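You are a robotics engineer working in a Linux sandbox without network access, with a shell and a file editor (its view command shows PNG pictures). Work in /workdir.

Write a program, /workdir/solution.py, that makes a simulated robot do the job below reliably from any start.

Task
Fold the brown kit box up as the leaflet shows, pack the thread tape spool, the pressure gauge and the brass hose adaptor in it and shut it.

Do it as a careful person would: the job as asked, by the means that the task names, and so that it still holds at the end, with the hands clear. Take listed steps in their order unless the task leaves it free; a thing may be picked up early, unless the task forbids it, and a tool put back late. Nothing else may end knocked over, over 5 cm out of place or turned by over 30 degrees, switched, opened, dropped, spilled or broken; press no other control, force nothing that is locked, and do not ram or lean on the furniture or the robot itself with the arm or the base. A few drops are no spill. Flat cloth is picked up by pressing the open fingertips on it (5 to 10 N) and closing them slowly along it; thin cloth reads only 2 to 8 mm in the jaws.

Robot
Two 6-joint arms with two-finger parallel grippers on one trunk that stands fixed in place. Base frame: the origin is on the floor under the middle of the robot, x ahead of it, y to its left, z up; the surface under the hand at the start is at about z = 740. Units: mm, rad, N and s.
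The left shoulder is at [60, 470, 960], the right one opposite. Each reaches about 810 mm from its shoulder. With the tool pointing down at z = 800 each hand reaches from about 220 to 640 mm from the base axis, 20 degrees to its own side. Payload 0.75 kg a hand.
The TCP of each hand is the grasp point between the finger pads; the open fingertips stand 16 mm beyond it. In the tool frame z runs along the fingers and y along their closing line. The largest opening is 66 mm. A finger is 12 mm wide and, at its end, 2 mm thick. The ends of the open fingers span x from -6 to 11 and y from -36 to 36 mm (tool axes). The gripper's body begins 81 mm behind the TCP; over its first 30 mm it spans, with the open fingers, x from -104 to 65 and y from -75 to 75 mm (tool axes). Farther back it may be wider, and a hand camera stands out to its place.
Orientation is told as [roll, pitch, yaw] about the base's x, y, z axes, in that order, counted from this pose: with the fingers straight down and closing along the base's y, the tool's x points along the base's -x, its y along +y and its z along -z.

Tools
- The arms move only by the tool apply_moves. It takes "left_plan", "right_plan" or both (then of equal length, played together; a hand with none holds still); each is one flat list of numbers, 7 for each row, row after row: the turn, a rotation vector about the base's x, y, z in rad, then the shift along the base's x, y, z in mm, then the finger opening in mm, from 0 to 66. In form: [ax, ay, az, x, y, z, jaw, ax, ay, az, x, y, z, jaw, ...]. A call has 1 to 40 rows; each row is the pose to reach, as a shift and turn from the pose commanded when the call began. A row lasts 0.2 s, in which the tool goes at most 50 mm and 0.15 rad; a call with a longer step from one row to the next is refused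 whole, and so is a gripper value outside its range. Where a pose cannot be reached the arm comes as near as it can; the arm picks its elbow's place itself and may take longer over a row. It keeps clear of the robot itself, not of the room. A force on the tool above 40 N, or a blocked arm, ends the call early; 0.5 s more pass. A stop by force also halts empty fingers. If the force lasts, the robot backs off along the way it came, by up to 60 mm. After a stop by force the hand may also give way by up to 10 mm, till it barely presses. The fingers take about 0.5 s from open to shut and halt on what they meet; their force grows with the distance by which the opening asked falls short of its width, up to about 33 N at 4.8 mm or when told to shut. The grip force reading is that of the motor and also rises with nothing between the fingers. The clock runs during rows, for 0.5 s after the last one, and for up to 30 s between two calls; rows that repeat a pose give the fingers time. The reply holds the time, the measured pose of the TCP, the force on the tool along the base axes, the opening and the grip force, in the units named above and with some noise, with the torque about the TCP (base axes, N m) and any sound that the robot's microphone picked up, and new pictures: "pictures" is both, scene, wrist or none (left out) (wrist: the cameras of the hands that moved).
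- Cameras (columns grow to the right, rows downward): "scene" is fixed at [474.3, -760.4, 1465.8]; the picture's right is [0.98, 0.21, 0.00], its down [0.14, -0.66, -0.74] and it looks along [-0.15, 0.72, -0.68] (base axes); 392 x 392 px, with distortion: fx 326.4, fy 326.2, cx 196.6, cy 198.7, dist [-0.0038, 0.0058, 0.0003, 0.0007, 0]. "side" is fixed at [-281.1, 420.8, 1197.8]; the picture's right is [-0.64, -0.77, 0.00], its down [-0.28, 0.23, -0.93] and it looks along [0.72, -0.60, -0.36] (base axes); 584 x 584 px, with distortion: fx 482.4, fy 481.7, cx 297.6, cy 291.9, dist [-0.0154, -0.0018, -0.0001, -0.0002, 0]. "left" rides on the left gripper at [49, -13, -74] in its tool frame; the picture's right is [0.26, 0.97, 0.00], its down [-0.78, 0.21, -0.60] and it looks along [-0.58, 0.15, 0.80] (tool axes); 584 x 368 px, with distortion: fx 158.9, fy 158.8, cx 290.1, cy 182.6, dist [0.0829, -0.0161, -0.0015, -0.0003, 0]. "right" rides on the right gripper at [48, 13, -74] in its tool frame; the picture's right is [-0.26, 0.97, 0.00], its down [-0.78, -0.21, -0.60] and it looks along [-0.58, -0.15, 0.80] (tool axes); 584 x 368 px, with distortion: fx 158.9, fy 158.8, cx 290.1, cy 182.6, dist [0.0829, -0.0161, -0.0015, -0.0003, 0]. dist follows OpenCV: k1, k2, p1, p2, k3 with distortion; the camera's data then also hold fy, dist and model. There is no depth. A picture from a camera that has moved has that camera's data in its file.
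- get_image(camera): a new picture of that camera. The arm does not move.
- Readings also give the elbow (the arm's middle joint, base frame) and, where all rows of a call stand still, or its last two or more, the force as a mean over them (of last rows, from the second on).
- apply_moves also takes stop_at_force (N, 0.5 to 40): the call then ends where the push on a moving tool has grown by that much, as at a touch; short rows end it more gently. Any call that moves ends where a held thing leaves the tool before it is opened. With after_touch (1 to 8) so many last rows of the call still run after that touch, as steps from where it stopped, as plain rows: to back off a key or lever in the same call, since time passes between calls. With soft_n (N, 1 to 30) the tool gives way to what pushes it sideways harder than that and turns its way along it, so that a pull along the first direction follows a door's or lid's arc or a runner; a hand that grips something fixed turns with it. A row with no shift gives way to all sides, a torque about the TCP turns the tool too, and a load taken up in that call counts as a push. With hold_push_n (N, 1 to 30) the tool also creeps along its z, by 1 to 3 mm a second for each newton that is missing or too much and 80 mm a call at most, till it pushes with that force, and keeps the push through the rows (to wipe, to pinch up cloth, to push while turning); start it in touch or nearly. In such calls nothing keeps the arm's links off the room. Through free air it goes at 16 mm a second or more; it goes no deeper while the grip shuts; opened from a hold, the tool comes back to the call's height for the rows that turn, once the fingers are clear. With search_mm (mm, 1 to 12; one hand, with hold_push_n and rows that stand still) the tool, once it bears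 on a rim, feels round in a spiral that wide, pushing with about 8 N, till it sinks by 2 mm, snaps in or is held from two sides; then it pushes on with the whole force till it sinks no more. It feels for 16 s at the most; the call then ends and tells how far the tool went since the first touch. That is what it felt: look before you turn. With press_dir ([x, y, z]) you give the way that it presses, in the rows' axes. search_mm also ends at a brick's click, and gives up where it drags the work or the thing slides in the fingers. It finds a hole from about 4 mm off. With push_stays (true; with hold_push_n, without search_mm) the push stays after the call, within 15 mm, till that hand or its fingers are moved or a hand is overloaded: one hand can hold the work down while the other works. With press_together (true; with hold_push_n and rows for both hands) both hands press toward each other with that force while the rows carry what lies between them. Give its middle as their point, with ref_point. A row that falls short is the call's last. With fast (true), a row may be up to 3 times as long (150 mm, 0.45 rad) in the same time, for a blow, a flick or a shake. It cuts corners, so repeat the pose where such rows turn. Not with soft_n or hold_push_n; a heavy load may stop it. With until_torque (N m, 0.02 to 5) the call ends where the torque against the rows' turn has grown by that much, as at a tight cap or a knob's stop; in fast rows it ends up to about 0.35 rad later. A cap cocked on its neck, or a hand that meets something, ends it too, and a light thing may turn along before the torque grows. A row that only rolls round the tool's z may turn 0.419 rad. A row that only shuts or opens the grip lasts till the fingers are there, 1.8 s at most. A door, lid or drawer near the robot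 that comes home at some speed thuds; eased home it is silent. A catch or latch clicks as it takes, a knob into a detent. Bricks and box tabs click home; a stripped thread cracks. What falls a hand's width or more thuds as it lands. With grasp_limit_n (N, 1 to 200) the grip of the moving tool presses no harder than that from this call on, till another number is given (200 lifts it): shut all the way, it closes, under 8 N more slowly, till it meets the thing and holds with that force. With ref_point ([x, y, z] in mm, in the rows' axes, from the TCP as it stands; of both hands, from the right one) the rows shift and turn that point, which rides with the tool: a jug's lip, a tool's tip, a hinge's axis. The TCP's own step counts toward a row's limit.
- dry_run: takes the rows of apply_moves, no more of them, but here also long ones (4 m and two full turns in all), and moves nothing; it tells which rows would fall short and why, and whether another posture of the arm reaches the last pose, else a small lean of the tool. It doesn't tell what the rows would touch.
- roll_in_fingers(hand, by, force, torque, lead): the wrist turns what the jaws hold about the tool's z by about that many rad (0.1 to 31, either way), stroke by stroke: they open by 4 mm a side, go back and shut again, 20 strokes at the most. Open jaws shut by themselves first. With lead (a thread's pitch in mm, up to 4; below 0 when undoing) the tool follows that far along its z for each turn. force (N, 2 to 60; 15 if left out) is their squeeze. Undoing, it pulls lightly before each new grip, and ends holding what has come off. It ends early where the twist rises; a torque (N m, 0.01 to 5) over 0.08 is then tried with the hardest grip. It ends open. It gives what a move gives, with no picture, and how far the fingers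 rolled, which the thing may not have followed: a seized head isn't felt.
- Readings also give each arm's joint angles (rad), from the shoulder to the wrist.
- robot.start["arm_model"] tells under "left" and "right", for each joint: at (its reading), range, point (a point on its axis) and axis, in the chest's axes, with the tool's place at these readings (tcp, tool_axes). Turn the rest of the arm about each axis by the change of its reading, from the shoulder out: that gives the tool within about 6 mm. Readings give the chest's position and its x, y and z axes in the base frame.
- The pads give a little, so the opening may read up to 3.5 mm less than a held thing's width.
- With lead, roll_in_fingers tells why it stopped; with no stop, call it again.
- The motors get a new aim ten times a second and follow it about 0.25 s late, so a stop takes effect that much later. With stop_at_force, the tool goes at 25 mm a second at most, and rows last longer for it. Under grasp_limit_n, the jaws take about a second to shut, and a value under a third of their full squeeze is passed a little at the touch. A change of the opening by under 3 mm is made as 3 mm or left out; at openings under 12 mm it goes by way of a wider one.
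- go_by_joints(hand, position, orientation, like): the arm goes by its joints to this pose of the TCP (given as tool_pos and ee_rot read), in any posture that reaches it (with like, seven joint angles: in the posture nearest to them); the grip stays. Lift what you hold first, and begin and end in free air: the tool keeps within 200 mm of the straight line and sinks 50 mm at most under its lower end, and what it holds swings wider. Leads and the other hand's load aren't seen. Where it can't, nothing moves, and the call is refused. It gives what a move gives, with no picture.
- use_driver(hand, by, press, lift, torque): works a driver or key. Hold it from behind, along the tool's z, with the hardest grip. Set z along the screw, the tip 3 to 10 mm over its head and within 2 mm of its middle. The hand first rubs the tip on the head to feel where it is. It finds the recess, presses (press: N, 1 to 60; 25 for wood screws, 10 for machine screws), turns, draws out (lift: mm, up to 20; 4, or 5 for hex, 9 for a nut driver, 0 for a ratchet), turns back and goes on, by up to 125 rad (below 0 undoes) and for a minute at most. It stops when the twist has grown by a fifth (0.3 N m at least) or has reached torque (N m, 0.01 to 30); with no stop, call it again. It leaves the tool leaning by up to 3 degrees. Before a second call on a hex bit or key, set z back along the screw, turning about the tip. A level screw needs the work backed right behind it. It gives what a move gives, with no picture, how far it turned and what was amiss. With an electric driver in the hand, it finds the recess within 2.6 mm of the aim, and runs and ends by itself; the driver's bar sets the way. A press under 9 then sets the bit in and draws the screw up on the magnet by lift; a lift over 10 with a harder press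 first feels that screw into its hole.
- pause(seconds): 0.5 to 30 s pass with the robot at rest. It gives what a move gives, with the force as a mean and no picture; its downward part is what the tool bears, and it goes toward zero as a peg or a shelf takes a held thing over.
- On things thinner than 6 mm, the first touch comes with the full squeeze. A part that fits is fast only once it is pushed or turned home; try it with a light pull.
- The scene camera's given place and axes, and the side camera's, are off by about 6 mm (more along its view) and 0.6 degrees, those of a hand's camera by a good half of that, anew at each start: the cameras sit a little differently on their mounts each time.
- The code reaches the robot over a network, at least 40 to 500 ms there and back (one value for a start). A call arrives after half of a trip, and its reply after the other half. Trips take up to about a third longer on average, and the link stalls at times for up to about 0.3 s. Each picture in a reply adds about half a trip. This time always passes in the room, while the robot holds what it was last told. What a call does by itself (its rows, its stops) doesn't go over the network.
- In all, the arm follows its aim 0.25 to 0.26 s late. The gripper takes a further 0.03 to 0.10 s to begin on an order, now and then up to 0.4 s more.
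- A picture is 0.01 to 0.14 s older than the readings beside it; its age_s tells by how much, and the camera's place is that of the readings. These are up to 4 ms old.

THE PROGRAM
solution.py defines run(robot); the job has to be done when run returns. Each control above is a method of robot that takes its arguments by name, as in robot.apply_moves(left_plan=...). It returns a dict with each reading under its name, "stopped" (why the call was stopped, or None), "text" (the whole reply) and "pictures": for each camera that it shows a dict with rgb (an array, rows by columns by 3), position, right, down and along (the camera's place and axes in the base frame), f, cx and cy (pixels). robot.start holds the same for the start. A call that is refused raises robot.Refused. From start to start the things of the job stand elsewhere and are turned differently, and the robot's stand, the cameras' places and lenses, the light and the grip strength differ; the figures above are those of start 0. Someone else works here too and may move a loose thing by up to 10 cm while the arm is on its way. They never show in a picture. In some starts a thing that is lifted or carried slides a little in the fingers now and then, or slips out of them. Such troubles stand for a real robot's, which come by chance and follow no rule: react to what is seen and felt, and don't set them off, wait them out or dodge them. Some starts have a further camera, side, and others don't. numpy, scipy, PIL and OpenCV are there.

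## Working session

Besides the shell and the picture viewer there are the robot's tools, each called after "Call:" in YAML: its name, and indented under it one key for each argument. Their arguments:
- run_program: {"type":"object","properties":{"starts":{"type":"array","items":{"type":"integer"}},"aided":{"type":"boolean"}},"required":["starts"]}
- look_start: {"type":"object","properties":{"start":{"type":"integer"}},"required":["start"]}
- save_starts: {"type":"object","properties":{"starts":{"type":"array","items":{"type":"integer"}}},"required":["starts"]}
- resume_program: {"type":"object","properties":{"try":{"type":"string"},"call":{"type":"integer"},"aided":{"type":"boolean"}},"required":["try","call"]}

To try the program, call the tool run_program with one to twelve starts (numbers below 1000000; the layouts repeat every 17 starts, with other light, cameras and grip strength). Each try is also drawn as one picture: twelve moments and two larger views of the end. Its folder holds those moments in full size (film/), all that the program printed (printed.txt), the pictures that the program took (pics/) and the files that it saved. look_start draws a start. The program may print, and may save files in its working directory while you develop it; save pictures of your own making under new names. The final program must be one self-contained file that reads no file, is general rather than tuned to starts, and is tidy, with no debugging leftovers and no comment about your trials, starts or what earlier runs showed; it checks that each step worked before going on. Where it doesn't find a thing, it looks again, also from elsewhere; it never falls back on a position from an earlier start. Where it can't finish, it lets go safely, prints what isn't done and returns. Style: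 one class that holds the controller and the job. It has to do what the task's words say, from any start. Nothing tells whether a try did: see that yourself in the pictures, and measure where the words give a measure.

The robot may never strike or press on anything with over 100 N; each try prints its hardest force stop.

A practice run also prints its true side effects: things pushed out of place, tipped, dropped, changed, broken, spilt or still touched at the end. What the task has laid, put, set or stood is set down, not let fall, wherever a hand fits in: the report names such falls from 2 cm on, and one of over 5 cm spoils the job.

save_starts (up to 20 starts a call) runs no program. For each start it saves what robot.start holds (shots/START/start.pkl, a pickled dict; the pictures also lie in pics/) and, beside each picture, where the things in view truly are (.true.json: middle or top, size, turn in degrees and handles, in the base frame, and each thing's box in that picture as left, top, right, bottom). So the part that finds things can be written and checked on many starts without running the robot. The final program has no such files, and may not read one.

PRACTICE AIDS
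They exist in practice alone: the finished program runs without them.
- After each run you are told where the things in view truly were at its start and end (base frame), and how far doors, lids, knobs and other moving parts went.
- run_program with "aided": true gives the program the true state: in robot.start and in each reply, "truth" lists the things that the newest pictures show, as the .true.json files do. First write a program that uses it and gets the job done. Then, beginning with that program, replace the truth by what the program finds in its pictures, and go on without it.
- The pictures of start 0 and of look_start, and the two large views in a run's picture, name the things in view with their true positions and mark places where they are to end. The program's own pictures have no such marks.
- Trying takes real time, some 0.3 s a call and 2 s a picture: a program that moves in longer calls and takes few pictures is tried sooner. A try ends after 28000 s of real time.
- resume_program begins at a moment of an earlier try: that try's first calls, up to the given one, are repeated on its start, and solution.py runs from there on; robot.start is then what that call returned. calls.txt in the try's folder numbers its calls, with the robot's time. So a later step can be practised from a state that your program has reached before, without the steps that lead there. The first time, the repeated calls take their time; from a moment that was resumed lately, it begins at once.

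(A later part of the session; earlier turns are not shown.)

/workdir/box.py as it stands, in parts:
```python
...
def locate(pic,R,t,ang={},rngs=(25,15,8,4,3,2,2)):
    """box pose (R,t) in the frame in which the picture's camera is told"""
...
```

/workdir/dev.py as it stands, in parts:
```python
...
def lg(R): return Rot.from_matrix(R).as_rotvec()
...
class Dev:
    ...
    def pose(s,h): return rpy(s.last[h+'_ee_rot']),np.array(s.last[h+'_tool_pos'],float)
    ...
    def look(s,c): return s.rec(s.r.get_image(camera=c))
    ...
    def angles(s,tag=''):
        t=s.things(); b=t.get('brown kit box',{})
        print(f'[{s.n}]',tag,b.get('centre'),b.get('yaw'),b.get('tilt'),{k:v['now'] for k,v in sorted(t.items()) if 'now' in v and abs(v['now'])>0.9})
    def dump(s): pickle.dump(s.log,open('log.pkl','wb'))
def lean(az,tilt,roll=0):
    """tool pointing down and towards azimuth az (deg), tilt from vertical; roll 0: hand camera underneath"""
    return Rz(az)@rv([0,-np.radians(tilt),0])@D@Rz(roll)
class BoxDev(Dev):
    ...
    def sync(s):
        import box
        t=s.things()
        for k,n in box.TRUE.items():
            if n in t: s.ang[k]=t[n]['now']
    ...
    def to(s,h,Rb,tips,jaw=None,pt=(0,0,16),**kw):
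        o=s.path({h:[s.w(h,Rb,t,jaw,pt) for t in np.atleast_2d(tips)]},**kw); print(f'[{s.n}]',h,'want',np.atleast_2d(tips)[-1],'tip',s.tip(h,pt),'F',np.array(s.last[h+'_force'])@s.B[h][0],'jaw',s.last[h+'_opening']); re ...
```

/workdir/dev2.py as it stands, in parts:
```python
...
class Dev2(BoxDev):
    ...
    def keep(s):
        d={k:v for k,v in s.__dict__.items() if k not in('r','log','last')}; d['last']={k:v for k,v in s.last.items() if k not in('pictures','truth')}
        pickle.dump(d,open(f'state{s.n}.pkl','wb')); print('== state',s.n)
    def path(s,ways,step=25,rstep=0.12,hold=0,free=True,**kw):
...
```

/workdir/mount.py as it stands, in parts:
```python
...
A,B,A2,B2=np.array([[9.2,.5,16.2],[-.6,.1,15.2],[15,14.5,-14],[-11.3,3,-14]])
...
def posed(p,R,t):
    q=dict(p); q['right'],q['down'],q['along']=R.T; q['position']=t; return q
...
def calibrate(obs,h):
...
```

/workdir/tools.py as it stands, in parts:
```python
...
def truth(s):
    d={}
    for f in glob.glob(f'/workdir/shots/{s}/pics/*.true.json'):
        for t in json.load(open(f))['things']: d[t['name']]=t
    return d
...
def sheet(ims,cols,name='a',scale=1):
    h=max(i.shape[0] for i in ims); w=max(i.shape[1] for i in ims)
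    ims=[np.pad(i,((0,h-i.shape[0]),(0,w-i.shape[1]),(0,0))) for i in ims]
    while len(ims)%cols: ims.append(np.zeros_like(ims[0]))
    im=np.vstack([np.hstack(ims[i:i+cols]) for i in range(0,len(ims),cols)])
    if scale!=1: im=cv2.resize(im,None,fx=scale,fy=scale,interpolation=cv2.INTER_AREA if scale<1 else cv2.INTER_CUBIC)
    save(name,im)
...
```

```bash
cd /workdir && cat box.py && cat kin.py && cat mount.py && cat tools.py
```

```text
import numpy as np, cv2
from dev import rv, lg, Rz, rpy
from tools import project
def sym(h): return h+[(-x,y) for x,y in h[::-1]]
P={ # name: parent, hinge point, axis, outline
 'base':(None,(0,0),(1,0),sym([(81.5,66.6),(81.5,-66.6)])),
 'front':('base',(0,-66.6),(-1,0),sym([(81.5,-66.6),(81.5,-117.5)])),
 'top':('front',(0,-117.5),(-1,0),sym([(79.5,-117.5),(79.5,-124.4)])),
 'inner':('top',(0,-124.4),(-1,0),sym([(79.3,-124.4),(77,-171.9)])),
 'back':('base',(0,66.6),(1,0),sym([(80.3,117.7),(80.3,66.6)])),
 'lid':('back',(0,117.7),(1,0),sym([(77.5,240.6),(77.5,117.7)])),
 'flap':('lid',(0,240.6),(1,0),sym([(60.5,282.6),(72.3,240.6)])),
}
for n,s in (('R',1),('L',-1)):
    m=lambda h:[(s*x,y) for x,y in h][::s]
    P['side'+n]=('base',(s*81.5,0),(0,-s),m([(81.5,63.3),(132.9,63.3),(132.9,-63.3),(81.5,-63.3)]))
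    P['earF'+n]=('side'+n,(0,-63.3),(-1,0),m([(83.1,-63.3),(130.9,-63.3),(130.9,-101.4),(121,-121.4),(83.1,-121.4)]))
    P['earB'+n]=('side'+n,(0,63.3),(1,0),m([(83.1,121.4),(121,121.4),(130.9,101.4),(130.9,63.3),(83.1,63.3)]))
    P['wing'+n]=('lid',(s*77.3,0),(0,-s),m([(77.3,233.5),(120.1,216.8),(120.1,171.2),(109.8,150.7),(94.7,130.8),(77.3,122.5)]))
NAMES=list(P); TRUE={'front':'front wall','top':'wall top','inner':'inner wall','back':'back wall','lid':'lid','flap':'lid flap'}
for n,w in (('R','right'),('L','left')): TRUE.update({'side'+n:w+' side','earF'+n:w+' front ear','earB'+n:w+' back ear','wing'+n:w+' lid wing'})
def frames(ang):
    F={}
    for n,(par,o,a,_) in P.items():
        if par is None: F[n]=(np.eye(3),np.zeros(3)); continue
        R=rv(np.array([*a,0.])*np.radians(ang.get(n,0))); o=np.array([*o,0.]); Rp,tp=F[par]
        F[n]=(Rp@R,Rp@(o-R@o)+tp)
    return F
_p=[];_n=[];_i=[]
for i,n in enumerate(NAMES):
    h=np.array(P[n][3],float)
    for a,b in zip(h,np.roll(h,-1,0)):
        l=np.linalg.norm(b-a); k=max(1,int((l-3)/3.5)); t=(b-a)/l
        for u in 2+(l-4)*(np.arange(k)+.5)/k: _p.append([*(a+t*u),0]); _n.append([-t[1],t[0],0]); _i.append(i)
EP,EN,EI=np.array(_p),np.array(_n),np.array(_i)
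def depth(F,eye,X,grow=0):
    """for rays eye->X the parameter at which each panel is hit (inf if missed)"""
    out=np.full((len(NAMES),len(X)),np.inf)
    for i,n in enumerate(NAMES):
        R,t=F[n]; e=(eye-t)@R; d=(X-eye)@R; s=-e[2]/np.where(abs(d[:,2])<1e-9,1e-9,d[:,2]); q=e[:2]+d[:,:2]*s[:,None]
        h=np.array(P[n][3],float); T=np.roll(h,-1,0)-h; N=np.c_[-T[:,1],T[:,0]]/np.linalg.norm(T,axis=1)[:,None]
        ins=((q@N.T-(h*N).sum(1))<grow).all(1)&(s>0); out[i,ins]=s[ins]
    return out
def outline(ang,eye):
    F=frames(ang); R=np.array([F[n][0] for n in NAMES])[EI]; t=np.array([F[n][1] for n in NAMES])[EI]
    X=np.einsum('nij,nj->ni',R,EP)+t; N=np.einsum('nij,nj->ni',R,EN); Z=R[:,:,2]
    v=eye-X; up=np.sign((v*Z).sum(1)); face=(v*N).sum(1)>0
    X=X+Z*(up*np.where(face,0,1.4))[:,None]; T=np.cross(N,Z)
    o=np.cross(T,v); o/=np.linalg.norm(o,axis=1)[:,None]; o*=np.sign((o*N).sum(1))[:,None]
    free=np.isinf(depth(F,eye,X+o*5)).all(0)&np.isinf(depth(F,eye,X+o*2.5)).all(0)
    return X,T,o,free
def edges(pic,X,T,O,rng):
    uv=project(pic,X); t=project(pic,X+T)-uv; n=np.c_[-t[:,1],t[:,0]]; n/=np.linalg.norm(n,axis=1)[:,None]+1e-9
    n*=np.sign(((project(pic,X+O)-uv)*n).sum(1))[:,None]
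    s=np.arange(-rng-3,rng+3.01,.5); g=(uv[:,None]+n[:,None]*s[None,:,None]).astype(np.float32)
    pr=cv2.remap(pic['rgb'].astype(np.float32),g[...,0],g[...,1],cv2.INTER_LINEAR)
    inn=pr[:,:-12]; out=pr[:,12:]; gr=pr[:,4:-8,0]-pr[:,8:-4,0]
    ok=(out[...,1]>out[...,0]*1.15)&(out[...,1]>35)&(inn[...,0]>inn[...,1]*1.0)&(inn[...,0]>inn[...,2]*1.2)&(inn[...,0]>70)
    sc=gr*ok; k=np.clip(sc.argmax(1),1,sc.shape[1]-2); i=np.arange(len(k)); good=sc[i,k]>15
    a,b,c=gr[i,k-1],gr[i,k],gr[i,k+1]; d=np.clip((a-c)/(2*(a-2*b+c)-1e-6),-1,1)
    return uv+n*(s[6:-6][k]+d*.5)[:,None],n,good
def locate(pic,R,t,ang={},rngs=(25,15,8,4,3,2,2)):
    """box pose (R,t) in the frame in which the picture's camera is told"""
    R0,t0=R,t; x=np.zeros(6); c=np.array(pic['position'])
    pose=lambda x:(rv(x[:3])@R0,rv(x[:3])@(t0-c)+c+x[3:])
    for rng in rngs:
        R,t=pose(x); X,T,O,free=outline(ang,(c-t)@R); X,T,O=X[free],T[free],O[free]
        m,n,g=edges(pic,X@R.T+t,T@R.T,O@R.T,rng); X,m,n=X[g],m[g],n[g]
        def f(x): R,t=pose(x); return ((project(pic,X@R.T+t)-m)*n).sum(1)
        for it in range(3):
            r=f(x); h=np.array([1e-4]*3+[1e-2]*3); J=np.array([(f(x+np.eye(6)[k]*h[k])-r)/h[k] for k in range(6)]).T
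            sg=max(.4,rng/5); w=1/(1+(r/sg)**2)/sg**2/4; Pr=np.diag([1/.04**2]*3+[1/8**2]*3)
            x=x-np.linalg.solve(J.T@(J*w[:,None])+Pr,J.T@(w*r)+Pr@x)
    return *pose(x),int((abs(f(x))<1).sum())
def draw(pic,R,t,ang,k=1):
    im=cv2.resize(pic['rgb'],None,fx=k,fy=k,interpolation=cv2.INTER_CUBIC); X,T,O,free=outline(ang,(np.array(pic['position'])-t)@R)
    for (u,v),f in zip(project(pic,X@R.T+t),free): cv2.circle(im,(int((u+.5)*k),int((v+.5)*k)),1 if k>1 else 0,(255,0,0) if f else (0,0,255),-1)
    return im
import numpy as np
from dev import rv, lg, rpy
J6=[0,1,3,4,5,6]
class Kin:
    def __init__(s,start,h):
        m=start['arm_model'][h]; C=np.array(start['chest axes']).T; c=np.array(start['chest position'])
        s.at=np.array(m['at'])[J6]; s.pt=np.array(m['point'])[J6]@C.T+c; s.ax=np.array(m['axis'])[J6]@C.T; s.ax/=np.linalg.norm(s.ax,axis=1)[:,None]
        u,_,v=np.linalg.svd(C@np.array(m['tool_axes']).T); s.R=u@v; s.p=C@np.array(m['tcp'])+c; s.rng=np.array(m['range'])[J6]
    def fk(s,q,jac=False):
        R=np.eye(3); t=np.zeros(3); A=[];Pt=[]
        for a,p,d in zip(s.ax,s.pt,q-s.at):
            A.append(R@a); Pt.append(R@p+t); Q=rv(a*d); t=t+R@(p-Q@p); R=R@Q
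        p=R@s.p+t; R=R@s.R
        if not jac: return R,p
        A=np.array(A); return R,p,np.vstack([np.cross(A,p-np.array(Pt)).T,A.T]),np.array(Pt)
    def ik(s,R,p,q):
        q=np.array(q,float)
        for i in range(60):
            Rq,pq,J,_=s.fk(q,True); e=np.r_[p-pq,lg(R@Rq.T)*200]; J=J*np.array([1,1,1,200,200,200])[:,None]
            if np.linalg.norm(e)<.01: break
            d=np.linalg.solve(J.T@J+np.eye(6)*4,J.T@e); q+=d*min(1,.3/abs(d).max())
        return q
def joints(o,h): return np.array(o[h+'_joint angles'])[J6]
import numpy as np, cv2
from dev import rv, rpy
from tools import project
A,B,A2,B2=np.array([[9.2,.5,16.2],[-.6,.1,15.2],[15,14.5,-14],[-11.3,3,-14]])
def wire(o):
    P=[];T=[]
    for a,b,ts in ((A,B,np.linspace(.2,.8,6)),(A,A2,np.linspace(.08,1,14)),(B,B2,np.linspace(.08,1,14))):
        for t in ts: P.append(a+(b-a)*t); T.append((b-a)/np.linalg.norm(b-a))
    P=np.array(P)+[0,o,0]; T=np.array(T); O=np.tile((A+B+A2+B2)/4+[0,o,0],(len(P),1)); m=np.array([1,-1,1])
    return np.r_[P,P*m],np.r_[T,T*m],np.r_[O,O*m]
def posed(p,R,t):
    q=dict(p); q['right'],q['down'],q['along']=R.T; q['position']=t; return q
def told(o,h):
    p=o['pictures'][h]; R=rpy(o[h+'_ee_rot']); t=np.array(o[h+'_tool_pos']); C=np.array([p['right'],p['down'],p['along']]).T; u,_,v=np.linalg.svd(C)
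    return R.T@u@v,(p['position']-t)@R
def meas(q,o,rng):
    P,T,O=wire(o); uv=project(q,P); t=project(q,P+T)-uv; n=np.c_[-t[:,1],t[:,0]]; n/=np.linalg.norm(n,axis=1)[:,None]
    n*=np.sign(((uv-project(q,O))*n).sum(1))[:,None]
    s=np.arange(-rng-1.5,rng+1.51,.5); g=(uv[:,None]+n[:,None]*s[None,:,None]).astype(np.float32)
    pr=cv2.remap(q['rgb'].astype(np.float32).mean(2),g[...,0],g[...,1],cv2.INTER_LINEAR)
    gr=(pr[:,4:]-pr[:,:-4])[:,1:-1]; sc=gr*(pr[:,:-6]<65); k=np.clip(sc.argmax(1),1,sc.shape[1]-2); i=np.arange(len(k)); good=sc[i,k]>20
    a,b,c=gr[i,k-1],gr[i,k],gr[i,k+1]; d=np.clip((a-c)/(2*(a-2*b+c)-1e-6),-1,1)
    return P[good],(uv+n*(s[3:-3][k]+d*.5)[:,None])[good],n[good]
def calibrate(obs,h):
    R0,t0=told(obs[0],h); x=np.zeros(6); pose=lambda x:(rv(x[:3])@R0,t0+x[3:])
    for rng in (22,14,8,4,2):
        M=[(o['pictures'][h],*meas(posed(o['pictures'][h],*pose(x)),o[h+'_opening']/2,rng)) for o in obs]
        f=lambda x:np.concatenate([((project(posed(p,*pose(x)),P)-m)*n).sum(1) for p,P,m,n in M])
        for it in range(4):
            r=f(x); e=np.array([1e-4]*3+[1e-2]*3); J=np.array([(f(x+np.eye(6)[k]*e[k])-r)/e[k] for k in range(6)]).T
            sg=max(.4,rng/5); w=1/(1+(r/sg)**2)/sg**2/3; Pr=np.diag([1/.004**2]*3+[1/3.5**2]*3)
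            x=x-np.linalg.solve(J.T@(J*w[:,None])+Pr,J.T@(w*r)+Pr@x)
    return *pose(x),x,np.median(abs(r))
import pickle, json, numpy as np, cv2, glob
def load(s): return pickle.load(open(f'/workdir/shots/{s}/start.pkl','rb'))
def truth(s):
    d={}
    for f in glob.glob(f'/workdir/shots/{s}/pics/*.true.json'):
        for t in json.load(open(f))['things']: d[t['name']]=t
    return d
def save(n,rgb): cv2.imwrite(f'/workdir/v/{n}.png', np.ascontiguousarray(rgb[...,::-1]))
def project(p, P):
    P=np.asarray(P,float); R=np.array([p['right'],p['down'],p['along']])
    q=(P-np.asarray(p['position']))@R.T
    z=np.maximum(q[...,2],1e-3); x=q[...,0]/z; y=q[...,1]/z
    k1,k2,p1,p2,k3=p['dist']; r2=x*x+y*y
    bad=(q[...,2]<1)|(r2>5)
    g=1+k1*r2+k2*r2*r2
    u=(x*g+2*p1*x*y+p2*(r2+2*x*x))*p['f']+p['cx']; v=(y*g+p1*(r2+2*y*y)+2*p2*x*y)*p['fy']+p['cy']
    u=np.where(bad,-1e3,u); v=np.where(bad,-1e3,v)
    return np.stack([u,v],-1)
def top(p,z=742,x0=0,x1=900,y0=-600,y1=700,res=2.5):
    xs=np.arange(x1,x0,-res); ys=np.arange(y1,y0,-res)
    X,Y=np.meshgrid(xs,ys,indexing='ij')
    uv=project(p,np.stack([X,Y,np.full_like(X,z)],-1)).astype(np.float32)
    return cv2.remap(p['rgb'],uv[...,0],uv[...,1],cv2.INTER_LINEAR)
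def log(run): return pickle.load(open(glob.glob(f'/workdir/runs/{run}*/log.pkl')[0],'rb'))
def sheet(ims,cols,name='a',scale=1):
    h=max(i.shape[0] for i in ims); w=max(i.shape[1] for i in ims)
    ims=[np.pad(i,((0,h-i.shape[0]),(0,w-i.shape[1]),(0,0))) for i in ims]
    while len(ims)%cols: ims.append(np.zeros_like(ims[0]))
    im=np.vstack([np.hstack(ims[i:i+cols]) for i in range(0,len(ims),cols)])
    if scale!=1: im=cv2.resize(im,None,fx=scale,fy=scale,interpolation=cv2.INTER_AREA if scale<1 else cv2.INTER_CUBIC)
    save(name,im)
def boxtop(p,c,yaw,z=743,res=0.5,xr=(-150,150),yr=(-195,300)):
    xs=np.arange(xr[0],xr[1],res); ys=np.arange(yr[0],yr[1],res)
    X,Y=np.meshgrid(xs[::-1],ys[::-1],indexing='ij'); a=np.radians(yaw)
    P=np.stack([c[0]+X*np.cos(a)-Y*np.sin(a),c[1]+X*np.sin(a)+Y*np.cos(a),np.full_like(X,z)],-1)
    uv=project(p,P).astype(np.float32)
    return cv2.remap(p['rgb'],uv[...,0],uv[...,1],cv2.INTER_CUBIC)
```

View /workdir/start0/pics/000_scene.png

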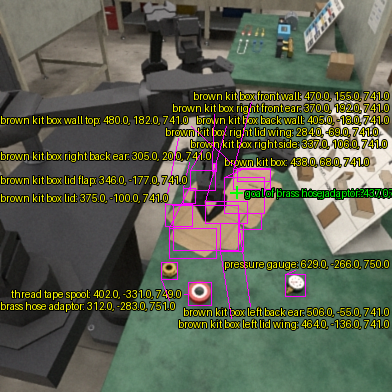

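View /workdir/start0/pics/000_side.png

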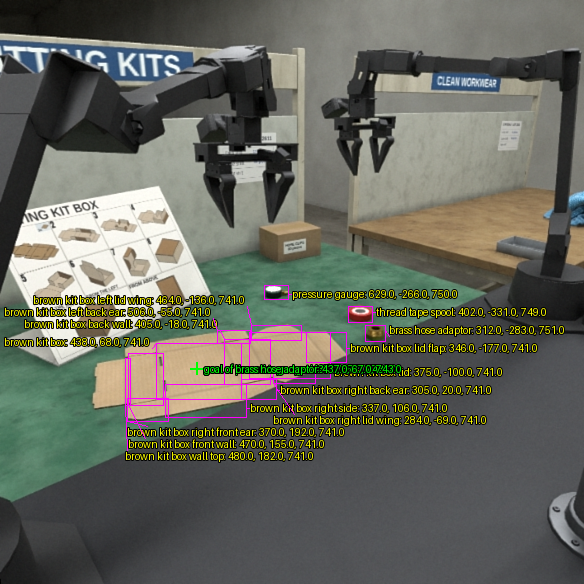

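```bash
cd /workdir && ls runs && cat solution.py && cat runs/006*/calls.txt | head -50; python3 -c "
from tools import *
import json
t=truth(9)
for k,v in t.items(): print(k, json.dumps(v)[:400])
"
```

```text
002_start9
003_start9
004_start12
004_start16
004_start9
005_start9
006_start9
007_start2
007_start9
008_start2
008_start8
008_start9
import sys,os; sys.path.insert(0,'/workdir')
from dev2 import *
def run(robot):
    sys.stdout=open('out.txt','w')
    d=Dev2(robot); rng=np.random.default_rng(1); c=d.B['left'][1]
    try:
        for h,s in (('left',1),('right',-1)):
            o='right' if s>0 else 'left'
            d.path({o:[(lean(s*40,0),[330,-s*330,950],66)]})
            d.path({h:[(lean(-s*50,0),[370,s*150,900],66)]},hold=2,pictures='wrist')
            for j in (40,15): d.path({h:[(None,None,j)]},hold=4,pictures='wrist')
            n=0
            while n<22:
                R=lean(-s*rng.uniform(0,110),rng.uniform(0,35),0); R=R@Rz(rng.uniform(-100,100)); p=np.array([c[0]+rng.uniform(-80,80),c[1]+s*rng.uniform(-40,120),rng.uniform(810,880)])
                K=d.K[h]; q=K.ik(R,p,K.ik(lean(-s*50,0),np.array([370,s*150,900]),K.at))
                if np.linalg.norm(K.fk(q)[1]-p)>.5 or (q<K.rng[:,0]+.1).any() or (q>K.rng[:,1]-.1).any() or q[4]<.3 or abs(q[5])>2 or (p-R[:,2]*150)[0]<260: continue
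                d.path({h:[(R,p,66)]},step=35,rstep=.13,hold=1,pictures='wrist'); n+=1
            d.path({h:[(lean(-s*50,0),[370,s*150,900],66)]})
    finally: d.dump(); sys.stdout.flush()
1 2.8 s apply_moves
2 5.9 s apply_moves
3 6.3 s get_image
4 7.8 s apply_moves
5 9.2 s apply_moves
6 11.6 s apply_moves
7 11.9 s get_image
8 13.2 s apply_moves
9 13.5 s get_image
10 15.3 s apply_moves
11 16.3 s apply_moves
12 17.8 s apply_moves
13 18.1 s get_image
14 19.6 s apply_moves
15 19.9 s get_image
16 21.4 s apply_moves
17 21.6 s get_image
18 23.3 s apply_moves
19 23.6 s get_image
20 25.2 s apply_moves
21 25.5 s get_image
22 27.0 s apply_moves
23 27.3 s get_image
24 29.4 s apply_moves
25 29.6 s get_image
26 32.3 s apply_moves
27 32.6 s get_image
28 35.1 s apply_moves
29 35.4 s get_image
30 38.3 s apply_moves
31 38.5 s get_image
32 41.2 s apply_moves
33 41.5 s get_image
34 52.4 s pause
35 52.6 s get_image
brown kit box {"name": "brown kit box", "centre": [432.0, 16.0, 741.0], "size": [163.0, 133.0, 3.0], "yaw": -5.0, "tilt": 0, "foot_top_z": [740.0, 743.0], "box": [236, 106, 308, 183]}
thread tape spool {"name": "thread tape spool", "centre": [454.0, -380.0, 749.0], "size": [54.0, 54.0, 18.0], "yaw": 156.0, "tilt": 0, "foot_top_z": [740.0, 757.0], "box": [32, 94, 82, 128]}
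brown kit box inside {"name": "brown kit box inside", "top": [432.0, 17.0, 743.0], "size": [136.0, 96.0], "yaw": -5.0}
pressure gauge {"name": "pressure gauge", "centre": [481.0, -247.0, 750.0], "size": [43.0, 59.0, 21.0], "yaw": -133.0, "tilt": 0, "foot_top_z": [740.0, 761.0], "box": [134, 133, 158, 138]}
brass hose adaptor {"name": "brass hose adaptor", "centre": [342.0, -387.0, 751.0], "size": [36.0, 42.0, 22.0], "yaw": -171.0, "tilt": 0, "foot_top_z": [740.0, 761.0], "box": [-9, 18, 38, 53]}
brown kit box left side {"name": "brown kit box left side", "centre": [325.0, 26.0, 741.0], "moves": "turns", "axis": [0.09, 1.0, 0.0], "pivot": [351.0, 23.0, 741.0], "now": -0.0, "shut_open": [90.0, 0.0], "box": [251, 80, 317, 130]}
brown kit box left front ear {"name": "brown kit box left front ear", "centre": [317.0, -66.0, 741.0], "handles": [[325.0, -90.0, 741.0]], "moves": "turns", "axis": [-1.0, 0.09, 0.0], "pivot": [319.0, -37.0, 741.0], "now": -0.0, "shut_open": [90.0, 0.0], "box": [220, 71, 257, 106]}
brown kit box left back ear {"name": "brown kit box left back ear", "centre": [334.0, 117.0, 741.0], "handles": [[346.0, 138.0, 741.0]], "moves": "turns", "axis": [1.0, -0.09, 0.0], "pivot": [331.0, 89.0, 741.0], "now": 0.0, "shut_open": [90.0, 0.0], "box": [307, 107, 337, 137]}
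brown kit box front wall {"name": "brown kit box front wall", "centre": [423.0, -76.0, 741.0], "moves": "turns", "axis": [-1.0, 0.09, 0.0], "pivot": [426.0, -51.0, 741.0], "now": -0.0, "shut_open": [90.0, 0.0], "box": [219, 95, 250, 169]}
brown kit box inner wall {"name": "brown kit box inner wall", "centre": [418.0, -133.0, 741.0], "handles": [[417.0, -150.0, 741.0]], "moves": "turns", "axis": [-1.0, 0.09, 0.0], "pivot": [420.0, -108.0, 741.0], "now": -0.0, "shut_open": [90.0, 0.0], "box": [189, 87, 221, 136]}
brown kit box back wall {"name": "brown kit box back wall", "centre": [441.0, 108.0, 741.0], "moves": "turns", "axis": [1.0, -0.09, 0.0], "pivot": [438.0, 82.0, 741.0], "now": -0.0, "shut_open": [90.0, 0.0], "box": [284, 130, 327, 187]}
brown kit box wall top {"name": "brown kit box wall top", "centre": [421.0, -105.0, 741.0], "moves": "turns", "axis": [-1.0, 0.09, 0.0], "pivot": [421.0, -101.0, 741.0], "now": -0.0, "shut_open": [90.0, 0.0], "box": [216, 97, 224, 134]}
brown kit box left lid wing {"name": "brown kit box left lid wing", "centre": [354.0, 206.0, 741.0], "handles": [[339.0, 220.0, 741.0]], "moves": "turns", "axis": [0.09, 1.0, 0.0], "pivot": [372.0, 201.0, 741.0], "now": 0.0, "shut_open": [90.0, 0.0], "box": [329, 129, 373, 154]}
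brown kit box lid {"name": "brown kit box lid", "centre": [449.0, 194.0, 741.0], "moves": "turns", "axis": [1.0, -0.09, 0.0], "pivot": [443.0, 133.0, 741.0], "now": -0.0, "shut_open": [90.0, 0.0], "box": [301, 138, 369, 196]}
brown kit box right side {"name": "brown kit box right side", "centre": [539.0, 6.0, 741.0], "moves": "turns", "axis": [-0.09, -1.0, 0.0], "pivot": [513.0, 8.0, 741.0], "now": -0.0, "shut_open": [90.0, 0.0], "box": [235, 170, 283, 194]}
brown kit box right front ear {"name": "brown kit box right front ear", "centre": [530.0, -86.0, 741.0], "handles": [[524.0, -109.0, 741.0]], "moves": "turns", "axis": [-1.0, 0.09, 0.0], "pivot": [533.0, -57.0, 741.0], "now": -0.0, "shut_open": [90.0, 0.0], "box": [216, 166, 238, 183]}
```

```bash
cd /workdir && cat > dev3.py <<'EOF'
from dev2 import *
import mount, sys
class Dev3(Dev2):
    def calib(s):
        obs=[s.r.start]
        for j in (40,15): obs.append(s.path({h:[(None,None,j)] for h in H},hold=3,pictures='wrist'))
        s.M={}
        for h in H:
            R,t,x,r=mount.calibrate(obs,h); s.M[h]=(R,t); print('mount',h,np.degrees(x[:3]),x[3:],r)
    def pic(s,h,o):
        R,p=s.pose(h); return mount.posed(o['pictures'][h],R@s.M[h][0],R@s.M[h][1]+p)
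    def see(s,h,o=None):
        o=o or s.look(h); s.sync(); R,t,n=box.locate(s.pic(h,o),*s.B[h],s.ang); print('   see',h,n,t,np.degrees(lg(R)))
        if n>40: s.B[h]=(R,t)
    def state(s,tag=''):
        s.look('side' if 'side' in s.r.start['pictures'] else 'scene'); s.angles(tag)
EOF
cat > solution.py <<'EOF'
import sys,os; sys.path.insert(0,'/workdir')
from dev3 import *
def run(robot):
    sys.stdout=open('out.txt','w')
    d=Dev3(robot)
    try:
        d.calib()
        RL=lean(-50,28); PT=(4.3,0,16)
        d.to('left',RL,[[0,10,70]],0,PT); d.see('left'); d.to('left',RL,[[0,10,30]],0,PT,hold=1); d.see('left')
        d.to('left',RL,[[0,10,8]],0,PT,hold=1); d.to('left',RL,[[0,10,-7]],0,PT,step=4,free=False,hold=2); d.see('left')
        RR=lean(90,25,90); J=40; s=1 if RR[2,1]<0 else -1; PT=(4.3,s*J/2,16)
        d.to('right',RR,[[-102,-135,90]],J,PT); d.see('right'); d.to('right',RR,[[-102,-131,25]],J,PT,hold=1); d.see('right')
        d.to('right',RR,[[-102,-131,8]],J,PT,hold=1); d.see('right')
        d.keep()
        d.to('right',RR,[[-102,-131,-3]],J,PT,step=3,free=False,hold=2); d.see('right')
        d.to('right',RR,[[-102,-115,-2]],J,PT,step=3,free=False,hold=2); d.see('right'); d.angles()
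        for a in (10,20,35,50,70):
            r=52; d.to('right',RR,[[-102,-63.3-r*np.cos(np.radians(a)),r*np.sin(np.radians(a))]],J,PT,step=3,free=False,hold=1,pictures='both'); d.angles(a)
    finally: d.dump(); sys.stdout.flush()
EOF
```

```text
(no output)
```

Call:
run_program:
  starts: [9]
  aided: true

```text
start 9: the program ran to its end; ended at 37 s after 24 calls; force stops 0; side effects: kit box is still touched; picture: runs/009_start9/film.png
truly, at the start (base frame, mm): brown kit box middle [432.0, 16.0, 741.0], turned -5.0 degrees; thread tape spool middle [454.0, -380.0, 749.0], turned 156.0 degrees; brown kit box inside top [432.0, 17.0, 743.0], turned -5.0 degrees; pressure gauge middle [481.0, -247.0, 750.0], turned -133.0 degrees; brass hose adaptor middle [342.0, -387.0, 751.0], turned -171.0 degrees; brown kit box left side middle [325.0, 26.0, 741.0], turned to -0.0 degrees (shut 90.0, open 0.0); brown kit box left front ear middle [317.0, -66.0, 741.0], turned to -0.0 degrees (shut 90.0, open 0.0); brown kit box left back ear middle [334.0, 117.0, 741.0], turned to 0.0 degrees (shut 90.0, open 0.0); brown kit box front wall middle [423.0, -76.0, 741.0], turned to -0.0 degrees (shut 90.0, open 0.0); brown kit box inner wall middle [418.0, -133.0, 741.0], turned to -0.0 degrees (shut 90.0, open 0.0); brown kit box back wall middle [441.0, 108.0, 741.0], turned to -0.0 degrees (shut 90.0, open 0.0); brown kit box wall top middle [421.0, -105.0, 741.0], turned to -0.0 degrees (shut 90.0, open 0.0); brown kit box left lid wing middle [354.0, 206.0, 741.0], turned to 0.0 degrees (shut 90.0, open 0.0); brown kit box lid middle [449.0, 194.0, 741.0], turned to -0.0 degrees (shut 90.0, open 0.0); brown kit box right side middle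 [539.0, 6.0, 741.0], turned to -0.0 degrees (shut 90.0, open 0.0); brown kit box right front ear middle [530.0, -86.0, 741.0], turned to -0.0 degrees (shut 90.0, open 0.0)
truly, at the end (base frame, mm): brown kit box middle [437.0, 10.0, 741.0], turned -7.0 degrees; thread tape spool middle [454.0, -380.0, 749.0], turned 156.0 degrees; brown kit box inside top [437.0, 12.0, 743.0], turned -7.0 degrees; pressure gauge middle [481.0, -247.0, 750.0], turned -133.0 degrees; brass hose adaptor middle [342.0, -387.0, 751.0], turned -171.0 degrees; brown kit box left front ear middle [320.0, -69.0, 744.0], turned to 4.7 degrees (shut 90.0, open 0.0); brown kit box back wall middle [447.0, 102.0, 741.0], turned to 0.0 degrees (shut 90.0, open 0.0); brown kit box left side middle [330.0, 23.0, 742.0], turned to 0.0 degrees (shut 90.0, open 0.0); brown kit box front wall middle [426.0, -81.0, 741.0], turned to -0.0 degrees (shut 90.0, open 0.0); brown kit box right side middle [543.0, -2.0, 742.0], turned to 0.0 degrees (shut 90.0, open 0.0); brown kit box wall top middle [423.0, -110.0, 741.0], turned to -0.0 degrees (shut 90.0, open 0.0); brown kit box left back ear middle [341.0, 114.0, 742.0], turned to 0.0 degrees (shut 90.0, open 0.0); brown kit box right back ear middle [554.0, 89.0, 742.0], turned to 0.0 degrees (shut 90.0, open 0.0); brown kit box inner wall middle [419.0, -138.0, 741.0], turned to -0.0 degrees (shut 90.0, open 0.0); brown kit box right front ear middle [532.0, -94.0, 742.0], turned to -0.0 degrees (shut 90.0, open 0.0); brown kit box lid middle [458.0, 189.0, 741.0], turned to -0.0 degrees (shut 90.0, open 0.0)
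truly, parts that move: brown kit box left side turns from 90 (shut) to 0 (open) degrees: -0 at the start, -0 to -0 on the way, 0 at the end; brown kit box left front ear turns from 90 (shut) to 0 (open) degrees: -0 at the start, -0 to 12 on the way, 4.7 at the end; brown kit box left back ear turns from 90 (shut) to 0 (open) degrees: 0 at the start, 0 to 0 on the way, 0 at the end; brown kit box front wall turns from 90 (shut) to 0 (open) degrees: -0 at the start, -0 to -0 on the way, -0 at the end; brown kit box inner wall turns from 90 (shut) to 0 (open) degrees: -0 at the start, -0 to -0 on the way, -0 at the end; brown kit box back wall turns from 90 (shut) to 0 (open) degrees: -0 at the start, -0 to -0 on the way, 0 at the end; brown kit box wall top turns from 90 (shut) to 0 (open) degrees: -0 at the start, -0 to -0 on the way, -0 at the end; brown kit box left lid wing turns from 90 (shut) to 0 (open) degrees: 0 at the start, 0 to 0 on the way, 0 at the end
```

```bash
cd /workdir && cat runs/009*/out.txt; ls runs/009*/pics
```

```text
mount left [0.  0.  0.2] [-0.8  2.2  3.9] 0.10389027177147118
mount right [ 0.2 -0.1 -0.2] [ 0.2 -1.8  1.1] 0.10008381244310799
[3] left want [ 0 10 70] tip [-4.1 15.5 66.9] F [ 1.3 -1.5  2.4] jaw 0.0
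   see left 115 [433.8  20.  744.7] [-1.   1.  -4.9]
[5] left want [ 0 10 30] tip [-2.6 12.4 26.9] F [-0.3 -0.7  1.9] jaw 0.0
   see left 83 [434.7  19.4 744.4] [-1.2  0.9 -4.9]
[7] left want [ 0 10  8] tip [-0.3 13.4  6.3] F [-5.7  5.6  2.8] jaw 0.0
[8] left want [ 0 10 -7] tip [6.5 7.1 3. ] F [-6.4  6.4  9.7] jaw 0.0
   see left 66 [438.5  16.3 744.1] [-1.   0.3 -4.3]
[10] right want [-102 -135   90] tip [-103.1 -138.8   86.5] F [-3.9 -3.8  1.8] jaw 40.0
   see right 228 [437.4   8.5 746.4] [ 1.1  0.5 -7.1]
[12] right want [-102 -131   25] tip [-102.6 -133.    24.8] F [0.1 1.3 3.8] jaw 40.0
   see right 220 [438.9   6.9 746.4] [ 1.   0.2 -7.4]
[14] right want [-102 -131    8] tip [-103.8 -131.8    8.3] F [-0.8  0.9  2.7] jaw 40.0
   see right 222 [439.1   6.3 746.2] [ 0.8  0.2 -7.5]
== state 15
[16] right want [-102 -131   -3] tip [-102.  -131.6   -2.5] F [-4.1 -5.1  7.4] jaw 40.3
   see right 183 [439.4   5.9 745.8] [ 0.8  0.2 -7.5]
[18] right want [-102 -115   -2] tip [ -99.1 -119.4   -2.1] F [ -4.7 -12.2  10.9] jaw 40.5
   see right 166 [439.2   6.3 745.9] [ 0.9  0.2 -7.8]
[19]  [436.0, 10.0, 741.0] -5.0 0 {}
[20] right want [-102.  -114.5    9. ] tip [ -99.1 -119.4    3.2] F [ 0.2 -3.2 -5. ] jaw 40.5
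[20] 10 [436.0, 10.0, 741.0] -6.0 0 {'left front ear': 4.7}
[21] right want [-102.  -112.2   17.8] tip [-100.1 -117.1   10.9] F [ 1.  -3.2 -5.3] jaw 40.5
[21] 20 [436.0, 10.0, 741.0] -6.0 0 {'left front ear': 12.0}
[22] right want [-102.  -105.9   29.8] tip [-101.3 -107.7   26.6] F [ 0.2 -0.3 -4.3] jaw 40.0
[22] 35 [437.0, 11.0, 741.0] -7.0 0 {'left front ear': 4.7}
[23] right want [-102.   -96.7   39.8] tip [-99.9 -96.9  35.9] F [ 0.  -1.4 -5.1] jaw 40.0
[23] 50 [437.0, 11.0, 741.0] -7.0 0 {'left front ear': 4.7}
[24] right want [-102.   -81.1   48.9] tip [-99.9 -81.7  46.7] F [-2.3 -5.9  2. ] jaw 40.0
[24] 70 [437.0, 10.0, 741.0] -7.0 0 {'left front ear': 4.7}
000_left.json
000_left.png
000_right.json
000_right.png
000_scene.json
000_scene.png
000_side.json
000_side.png
001_left.json
001_left.png
001_right.json
001_right.png
002_left.json
002_left.png
002_right.json
002_right.png
005_left.json
005_left.png
007_left.json
007_left.png
011_left.json
011_left.png
013_right.json
013_right.png
016_right.json
016_right.png
018_right.json
018_right.png
020_right.json
020_right.png
023_right.json
023_right.png
024_right.json
024_right.png
024_scene.json
024_scene.png
025_right.json
025_right.png
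025_scene.json
025_scene.png
026_right.json
026_right.png
026_scene.json
026_scene.png
027_right.json
027_right.png
027_scene.json
027_scene.png
028_right.json
028_right.png
028_scene.json
028_scene.png
```

```bash
cd /workdir && python3 -c "
from tools import *
ims=[cv2.imread(f'runs/009_start9/pics/{n}_right.png')[...,::-1][120:330,170:420] for n in ('018','020','023','024','025','026')]
sheet(ims,3,scale=1.7)"
```

```text
(no output)
```

View /workdir/v/a.png

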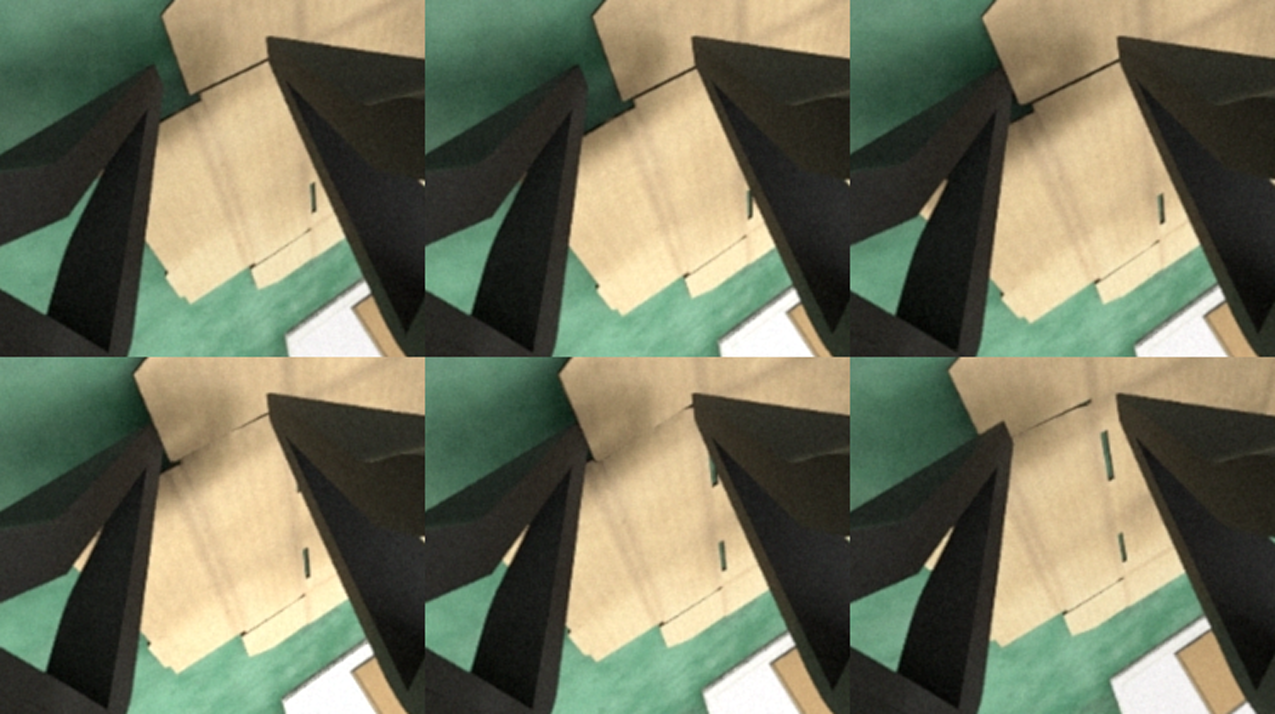

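```bash
cd /workdir && cat > solution.py <<'EOF'
import sys,os; sys.path.insert(0,'/workdir')
from dev3 import *
def run(robot):
    sys.stdout=open('out.txt','w')
    d=Dev3(robot,'/workdir/runs/009_start9/state15.pkl')
    try:
        RR=lean(90,25,90); J=40; s=1 if RR[2,1]<0 else -1; PT=(4.3,s*J/2,16)
        go=lambda pts,**k:d.to('right',RR,[[-102,y,z] for y,z in pts],J,PT,**{**dict(step=4,free=False),**k})
        go([(-131,-3),(-115,-2),(-115,-2),(-112,18)],pictures='scene'); d.angles('lift')
        go([(-130,18)],pictures='scene'); d.angles('back')
        go([(-130,-1),(-108,0)],pictures='both'); d.angles('under')
        go([(-100,12)],pictures='both'); d.angles('up')
        go([(-130,12)],pictures='both'); d.angles('rel')
        for y,z in ((-85,20),(-70,25),(-58,25),(-45,25),(-30,20)):
            go([(-100,z-8),(y,z)],step=8,pictures='both'); d.angles('push')
            go([(-105,z-8)],step=8,pictures='scene'); d.angles('rel')
        robot.pause(seconds=20); d.state('late')
    finally: d.dump(); sys.stdout.flush()
EOF
```

```text
(no output)
```

Call:
resume_program:
  try: "009_start9"
  call: 15
  aided: true

```text
start 9: the program ran to its end; ended at 79 s after 17 calls; force stops 0; side effects: kit box is still touched; picture: runs/010_start9/film.png
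truly, at the start (base frame, mm): brown kit box middle [432.0, 16.0, 741.0], turned -5.0 degrees; thread tape spool middle [454.0, -380.0, 749.0], turned 156.0 degrees; brown kit box inside top [432.0, 17.0, 743.0], turned -5.0 degrees; pressure gauge middle [481.0, -247.0, 750.0], turned -133.0 degrees; brass hose adaptor middle [342.0, -387.0, 751.0], turned -171.0 degrees; brown kit box left side middle [325.0, 26.0, 741.0], turned to -0.0 degrees (shut 90.0, open 0.0); brown kit box left front ear middle [317.0, -66.0, 741.0], turned to -0.0 degrees (shut 90.0, open 0.0); brown kit box left back ear middle [334.0, 117.0, 741.0], turned to 0.0 degrees (shut 90.0, open 0.0); brown kit box front wall middle [423.0, -76.0, 741.0], turned to -0.0 degrees (shut 90.0, open 0.0); brown kit box inner wall middle [418.0, -133.0, 741.0], turned to -0.0 degrees (shut 90.0, open 0.0); brown kit box back wall middle [441.0, 108.0, 741.0], turned to -0.0 degrees (shut 90.0, open 0.0); brown kit box wall top middle [421.0, -105.0, 741.0], turned to -0.0 degrees (shut 90.0, open 0.0); brown kit box left lid wing middle [354.0, 206.0, 741.0], turned to 0.0 degrees (shut 90.0, open 0.0); brown kit box lid middle [449.0, 194.0, 741.0], turned to -0.0 degrees (shut 90.0, open 0.0); brown kit box right side middle [539.0, 6.0, 741.0], turned to -0.0 degrees (shut 90.0, open 0.0); brown kit box right front ear middle [530.0, -86.0, 741.0], turned to -0.0 degrees (shut 90.0, open 0.0)
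truly, at the end (base frame, mm): brown kit box middle [444.0, 17.0, 741.0], turned -10.0 degrees; thread tape spool middle [454.0, -380.0, 749.0], turned 156.0 degrees; brown kit box inside top [444.0, 18.0, 743.0], turned -10.0 degrees; pressure gauge middle [481.0, -247.0, 750.0], turned -133.0 degrees; brass hose adaptor middle [342.0, -387.0, 751.0], turned -171.0 degrees; brown kit box left front ear middle [323.0, -57.0, 742.0], turned to 0.3 degrees (shut 90.0, open 0.0); brown kit box back wall middle [460.0, 108.0, 741.0], turned to 0.0 degrees (shut 90.0, open 0.0); brown kit box wall top middle [424.0, -103.0, 742.0], turned to -0.0 degrees (shut 90.0, open 0.0); brown kit box front wall middle [429.0, -74.0, 741.0], turned to -0.0 degrees (shut 90.0, open 0.0); brown kit box inner wall middle [419.0, -131.0, 742.0], turned to -0.0 degrees (shut 90.0, open 0.0); brown kit box left side middle [338.0, 35.0, 742.0], turned to 0.1 degrees (shut 90.0, open 0.0); brown kit box right side middle [550.0, -1.0, 742.0], turned to 0.0 degrees (shut 90.0, open 0.0); brown kit box left back ear middle [354.0, 125.0, 742.0], turned to 0.1 degrees (shut 90.0, open 0.0); brown kit box right back ear middle [565.0, 89.0, 742.0], turned to 0.0 degrees (shut 90.0, open 0.0); brown kit box right front ear middle [534.0, -92.0, 742.0], turned to -0.0 degrees (shut 90.0, open 0.0); brown kit box lid middle [474.0, 193.0, 742.0], turned to -0.0 degrees (shut 90.0, open 0.0)
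truly, parts that move: brown kit box left side turns from 90 (shut) to 0 (open) degrees: -0 at the start, -0 to 0.1 on the way, 0.1 at the end; brown kit box left front ear turns from 90 (shut) to 0 (open) degrees: -0 at the start, -0 to 13.2 on the way, 0.3 at the end; brown kit box left back ear turns from 90 (shut) to 0 (open) degrees: 0 at the start, 0 to 0.1 on the way, 0.1 at the end; brown kit box front wall turns from 90 (shut) to 0 (open) degrees: -0 at the start, -0 to -0 on the way, -0 at the end; brown kit box inner wall turns from 90 (shut) to 0 (open) degrees: -0 at the start, -0 to -0 on the way, -0 at the end; brown kit box back wall turns from 90 (shut) to 0 (open) degrees: -0 at the start, -0 to -0 on the way, 0 at the end; brown kit box wall top turns from 90 (shut) to 0 (open) degrees: -0 at the start, -0 to -0 on the way, -0 at the end; brown kit box left lid wing turns from 90 (shut) to 0 (open) degrees: 0 at the start, 0 to 0 on the way, 0 at the end
```

```bash
cd /workdir && cat runs/010*/out.txt
```

```text
[16] right want [-102 -112   18] tip [ -99.8 -117.2   11.5] F [-0.2 -3.1 -5.4] jaw 40.5
[16] lift [436.0, 11.0, 741.0] -6.0 0 {'left front ear': 13.2}
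[17] right want [-102 -130   18] tip [-102.  -131.4   14.6] F [ 2.8  5.9 -4.5] jaw 40.0
[17] back [436.0, 11.0, 741.0] -6.0 0 {}
[18] right want [-102 -108    0] tip [-100.3 -113.8   -2.2] F [ -5.2 -13.5  10.8] jaw 40.7
[18] under [438.0, 13.0, 741.0] -7.0 0 {}
[19] right want [-102 -100   12] tip [-102.1 -108.     2.1] F [-0.6 -5.1 -3.9] jaw 40.7
[19] up [440.0, 15.0, 741.0] -9.0 0 {'left front ear': 3.9}
[20] right want [-102 -130   12] tip [-101.2 -130.7   10. ] F [ 3.2  6.2 -4.5] jaw 40.0
[20] rel [441.0, 15.0, 741.0] -10.0 0 {}
[21] right want [-102  -85   20] tip [-99.9 -86.   18. ] F [-2.7 -6.2  2.1] jaw 40.0
[21] push [441.0, 15.0, 741.0] -10.0 0 {}
[22] right want [-102 -105   12] tip [-101.3 -105.2    8.8] F [ 3.1  5.7 -4. ] jaw 40.0
[22] rel [441.0, 15.0, 741.0] -10.0 0 {}
[23] right want [-102  -70   25] tip [-99.9 -71.7  23.1] F [-3.3 -6.   1.7] jaw 40.0
[23] push [441.0, 15.0, 741.0] -10.0 0 {}
[24] right want [-102 -105   17] tip [-100.8 -105.6   13. ] F [ 2.9  7.1 -5. ] jaw 40.0
[24] rel [441.0, 15.0, 741.0] -10.0 0 {}
[25] right want [-102  -58   25] tip [-100.3  -58.6   22.1] F [-3.2 -6.4  2.5] jaw 40.0
[25] push [441.0, 15.0, 741.0] -10.0 0 {}
[26] right want [-102 -105   17] tip [-101.3 -105.7   13.5] F [ 3.3  6.7 -4.5] jaw 40.0
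[26] rel [440.0, 15.0, 741.0] -10.0 0 {}
[27] right want [-102  -45   25] tip [-100.6  -46.9   21.2] F [-2.8 -7.5  1.6] jaw 40.0
[27] push [440.0, 15.0, 741.0] -10.0 0 {}
[28] right want [-102 -105   17] tip [-101.  -106.3   12.6] F [ 3.3  5.4 -4. ] jaw 40.0
[28] rel [440.0, 14.0, 741.0] -10.0 0 {}
[29] right want [-102  -30   20] tip [-97.8 -37.5  13.5] F [ -6.5 -18.    6.8] jaw 38.5
[29] push [445.0, 19.0, 741.0] -10.0 0 {}
[30] right want [-102 -105   12] tip [-100.9 -105.9    7.9] F [ 3.   6.  -4.5] jaw 40.0
[30] rel [446.0, 19.0, 741.0] -10.0 0 {}
[31] late [444.0, 17.0, 741.0] -10.0 0 {}
```

```bash
cd /workdir && cat > solution.py <<'EOF'
import sys,os; sys.path.insert(0,'/workdir')
from dev3 import *
def run(robot):
    sys.stdout=open('out.txt','w')
    d=Dev3(robot)
    try:
        d.calib()
        RL=lean(-70,28); PT=(4.3,0,16)
        d.to('left',RL,[[-100,45,70]],0,PT); d.see('left'); d.to('left',RL,[[-100,45,10]],0,PT,hold=1)
        d.to('left',RL,[[-100,45,-14]],0,PT,step=4,free=False,hold=2); d.see('left')
        RR=lean(90,25,90); J=16; s=1 if RR[2,1]<0 else -1; PT=(4.3,s*J/2,16)
        d.to('right',RR,[[-102,-135,90]],J,PT); d.see('right'); d.to('right',RR,[[-102,-131,25]],J,PT,hold=1); d.see('right')
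        d.to('right',RR,[[-102,-131,8]],J,PT,hold=1); d.see('right')
        d.keep()
        go=lambda pts,**k:d.to('right',RR,[[-102,y,z] for y,z in pts],J,PT,**{**dict(step=4,free=False),**k})
        arc=lambda r,A:[(-63.3-r*np.cos(np.radians(a)),r*np.sin(np.radians(a))) for a in A]
        go([(-131,-3),(-112,-2),(-112,-2)]+arc(47,(10,20,30)),pictures='wrist'); d.angles('lift')
        go(arc(47,(40,50)),pictures='wrist'); d.angles('lift')
        go([(-130,40)],pictures='wrist'); d.angles('back')
        go([(-130,1),(-105,3)],pictures='wrist'); d.angles('under')
        for y,z in ((-85,20),(-70,25),(-58,25),(-45,25),(-30,25),(-15,20)):
            go([(-100,z-10),(y,z)],step=8,pictures='wrist'); d.angles('push')
            go([(-110,z-10)],step=8,pictures='wrist'); d.angles('rel')
        robot.pause(seconds=20); d.look('right'); d.angles('late')
    finally: d.dump(); sys.stdout.flush()
EOF
```

```text
(no output)
```

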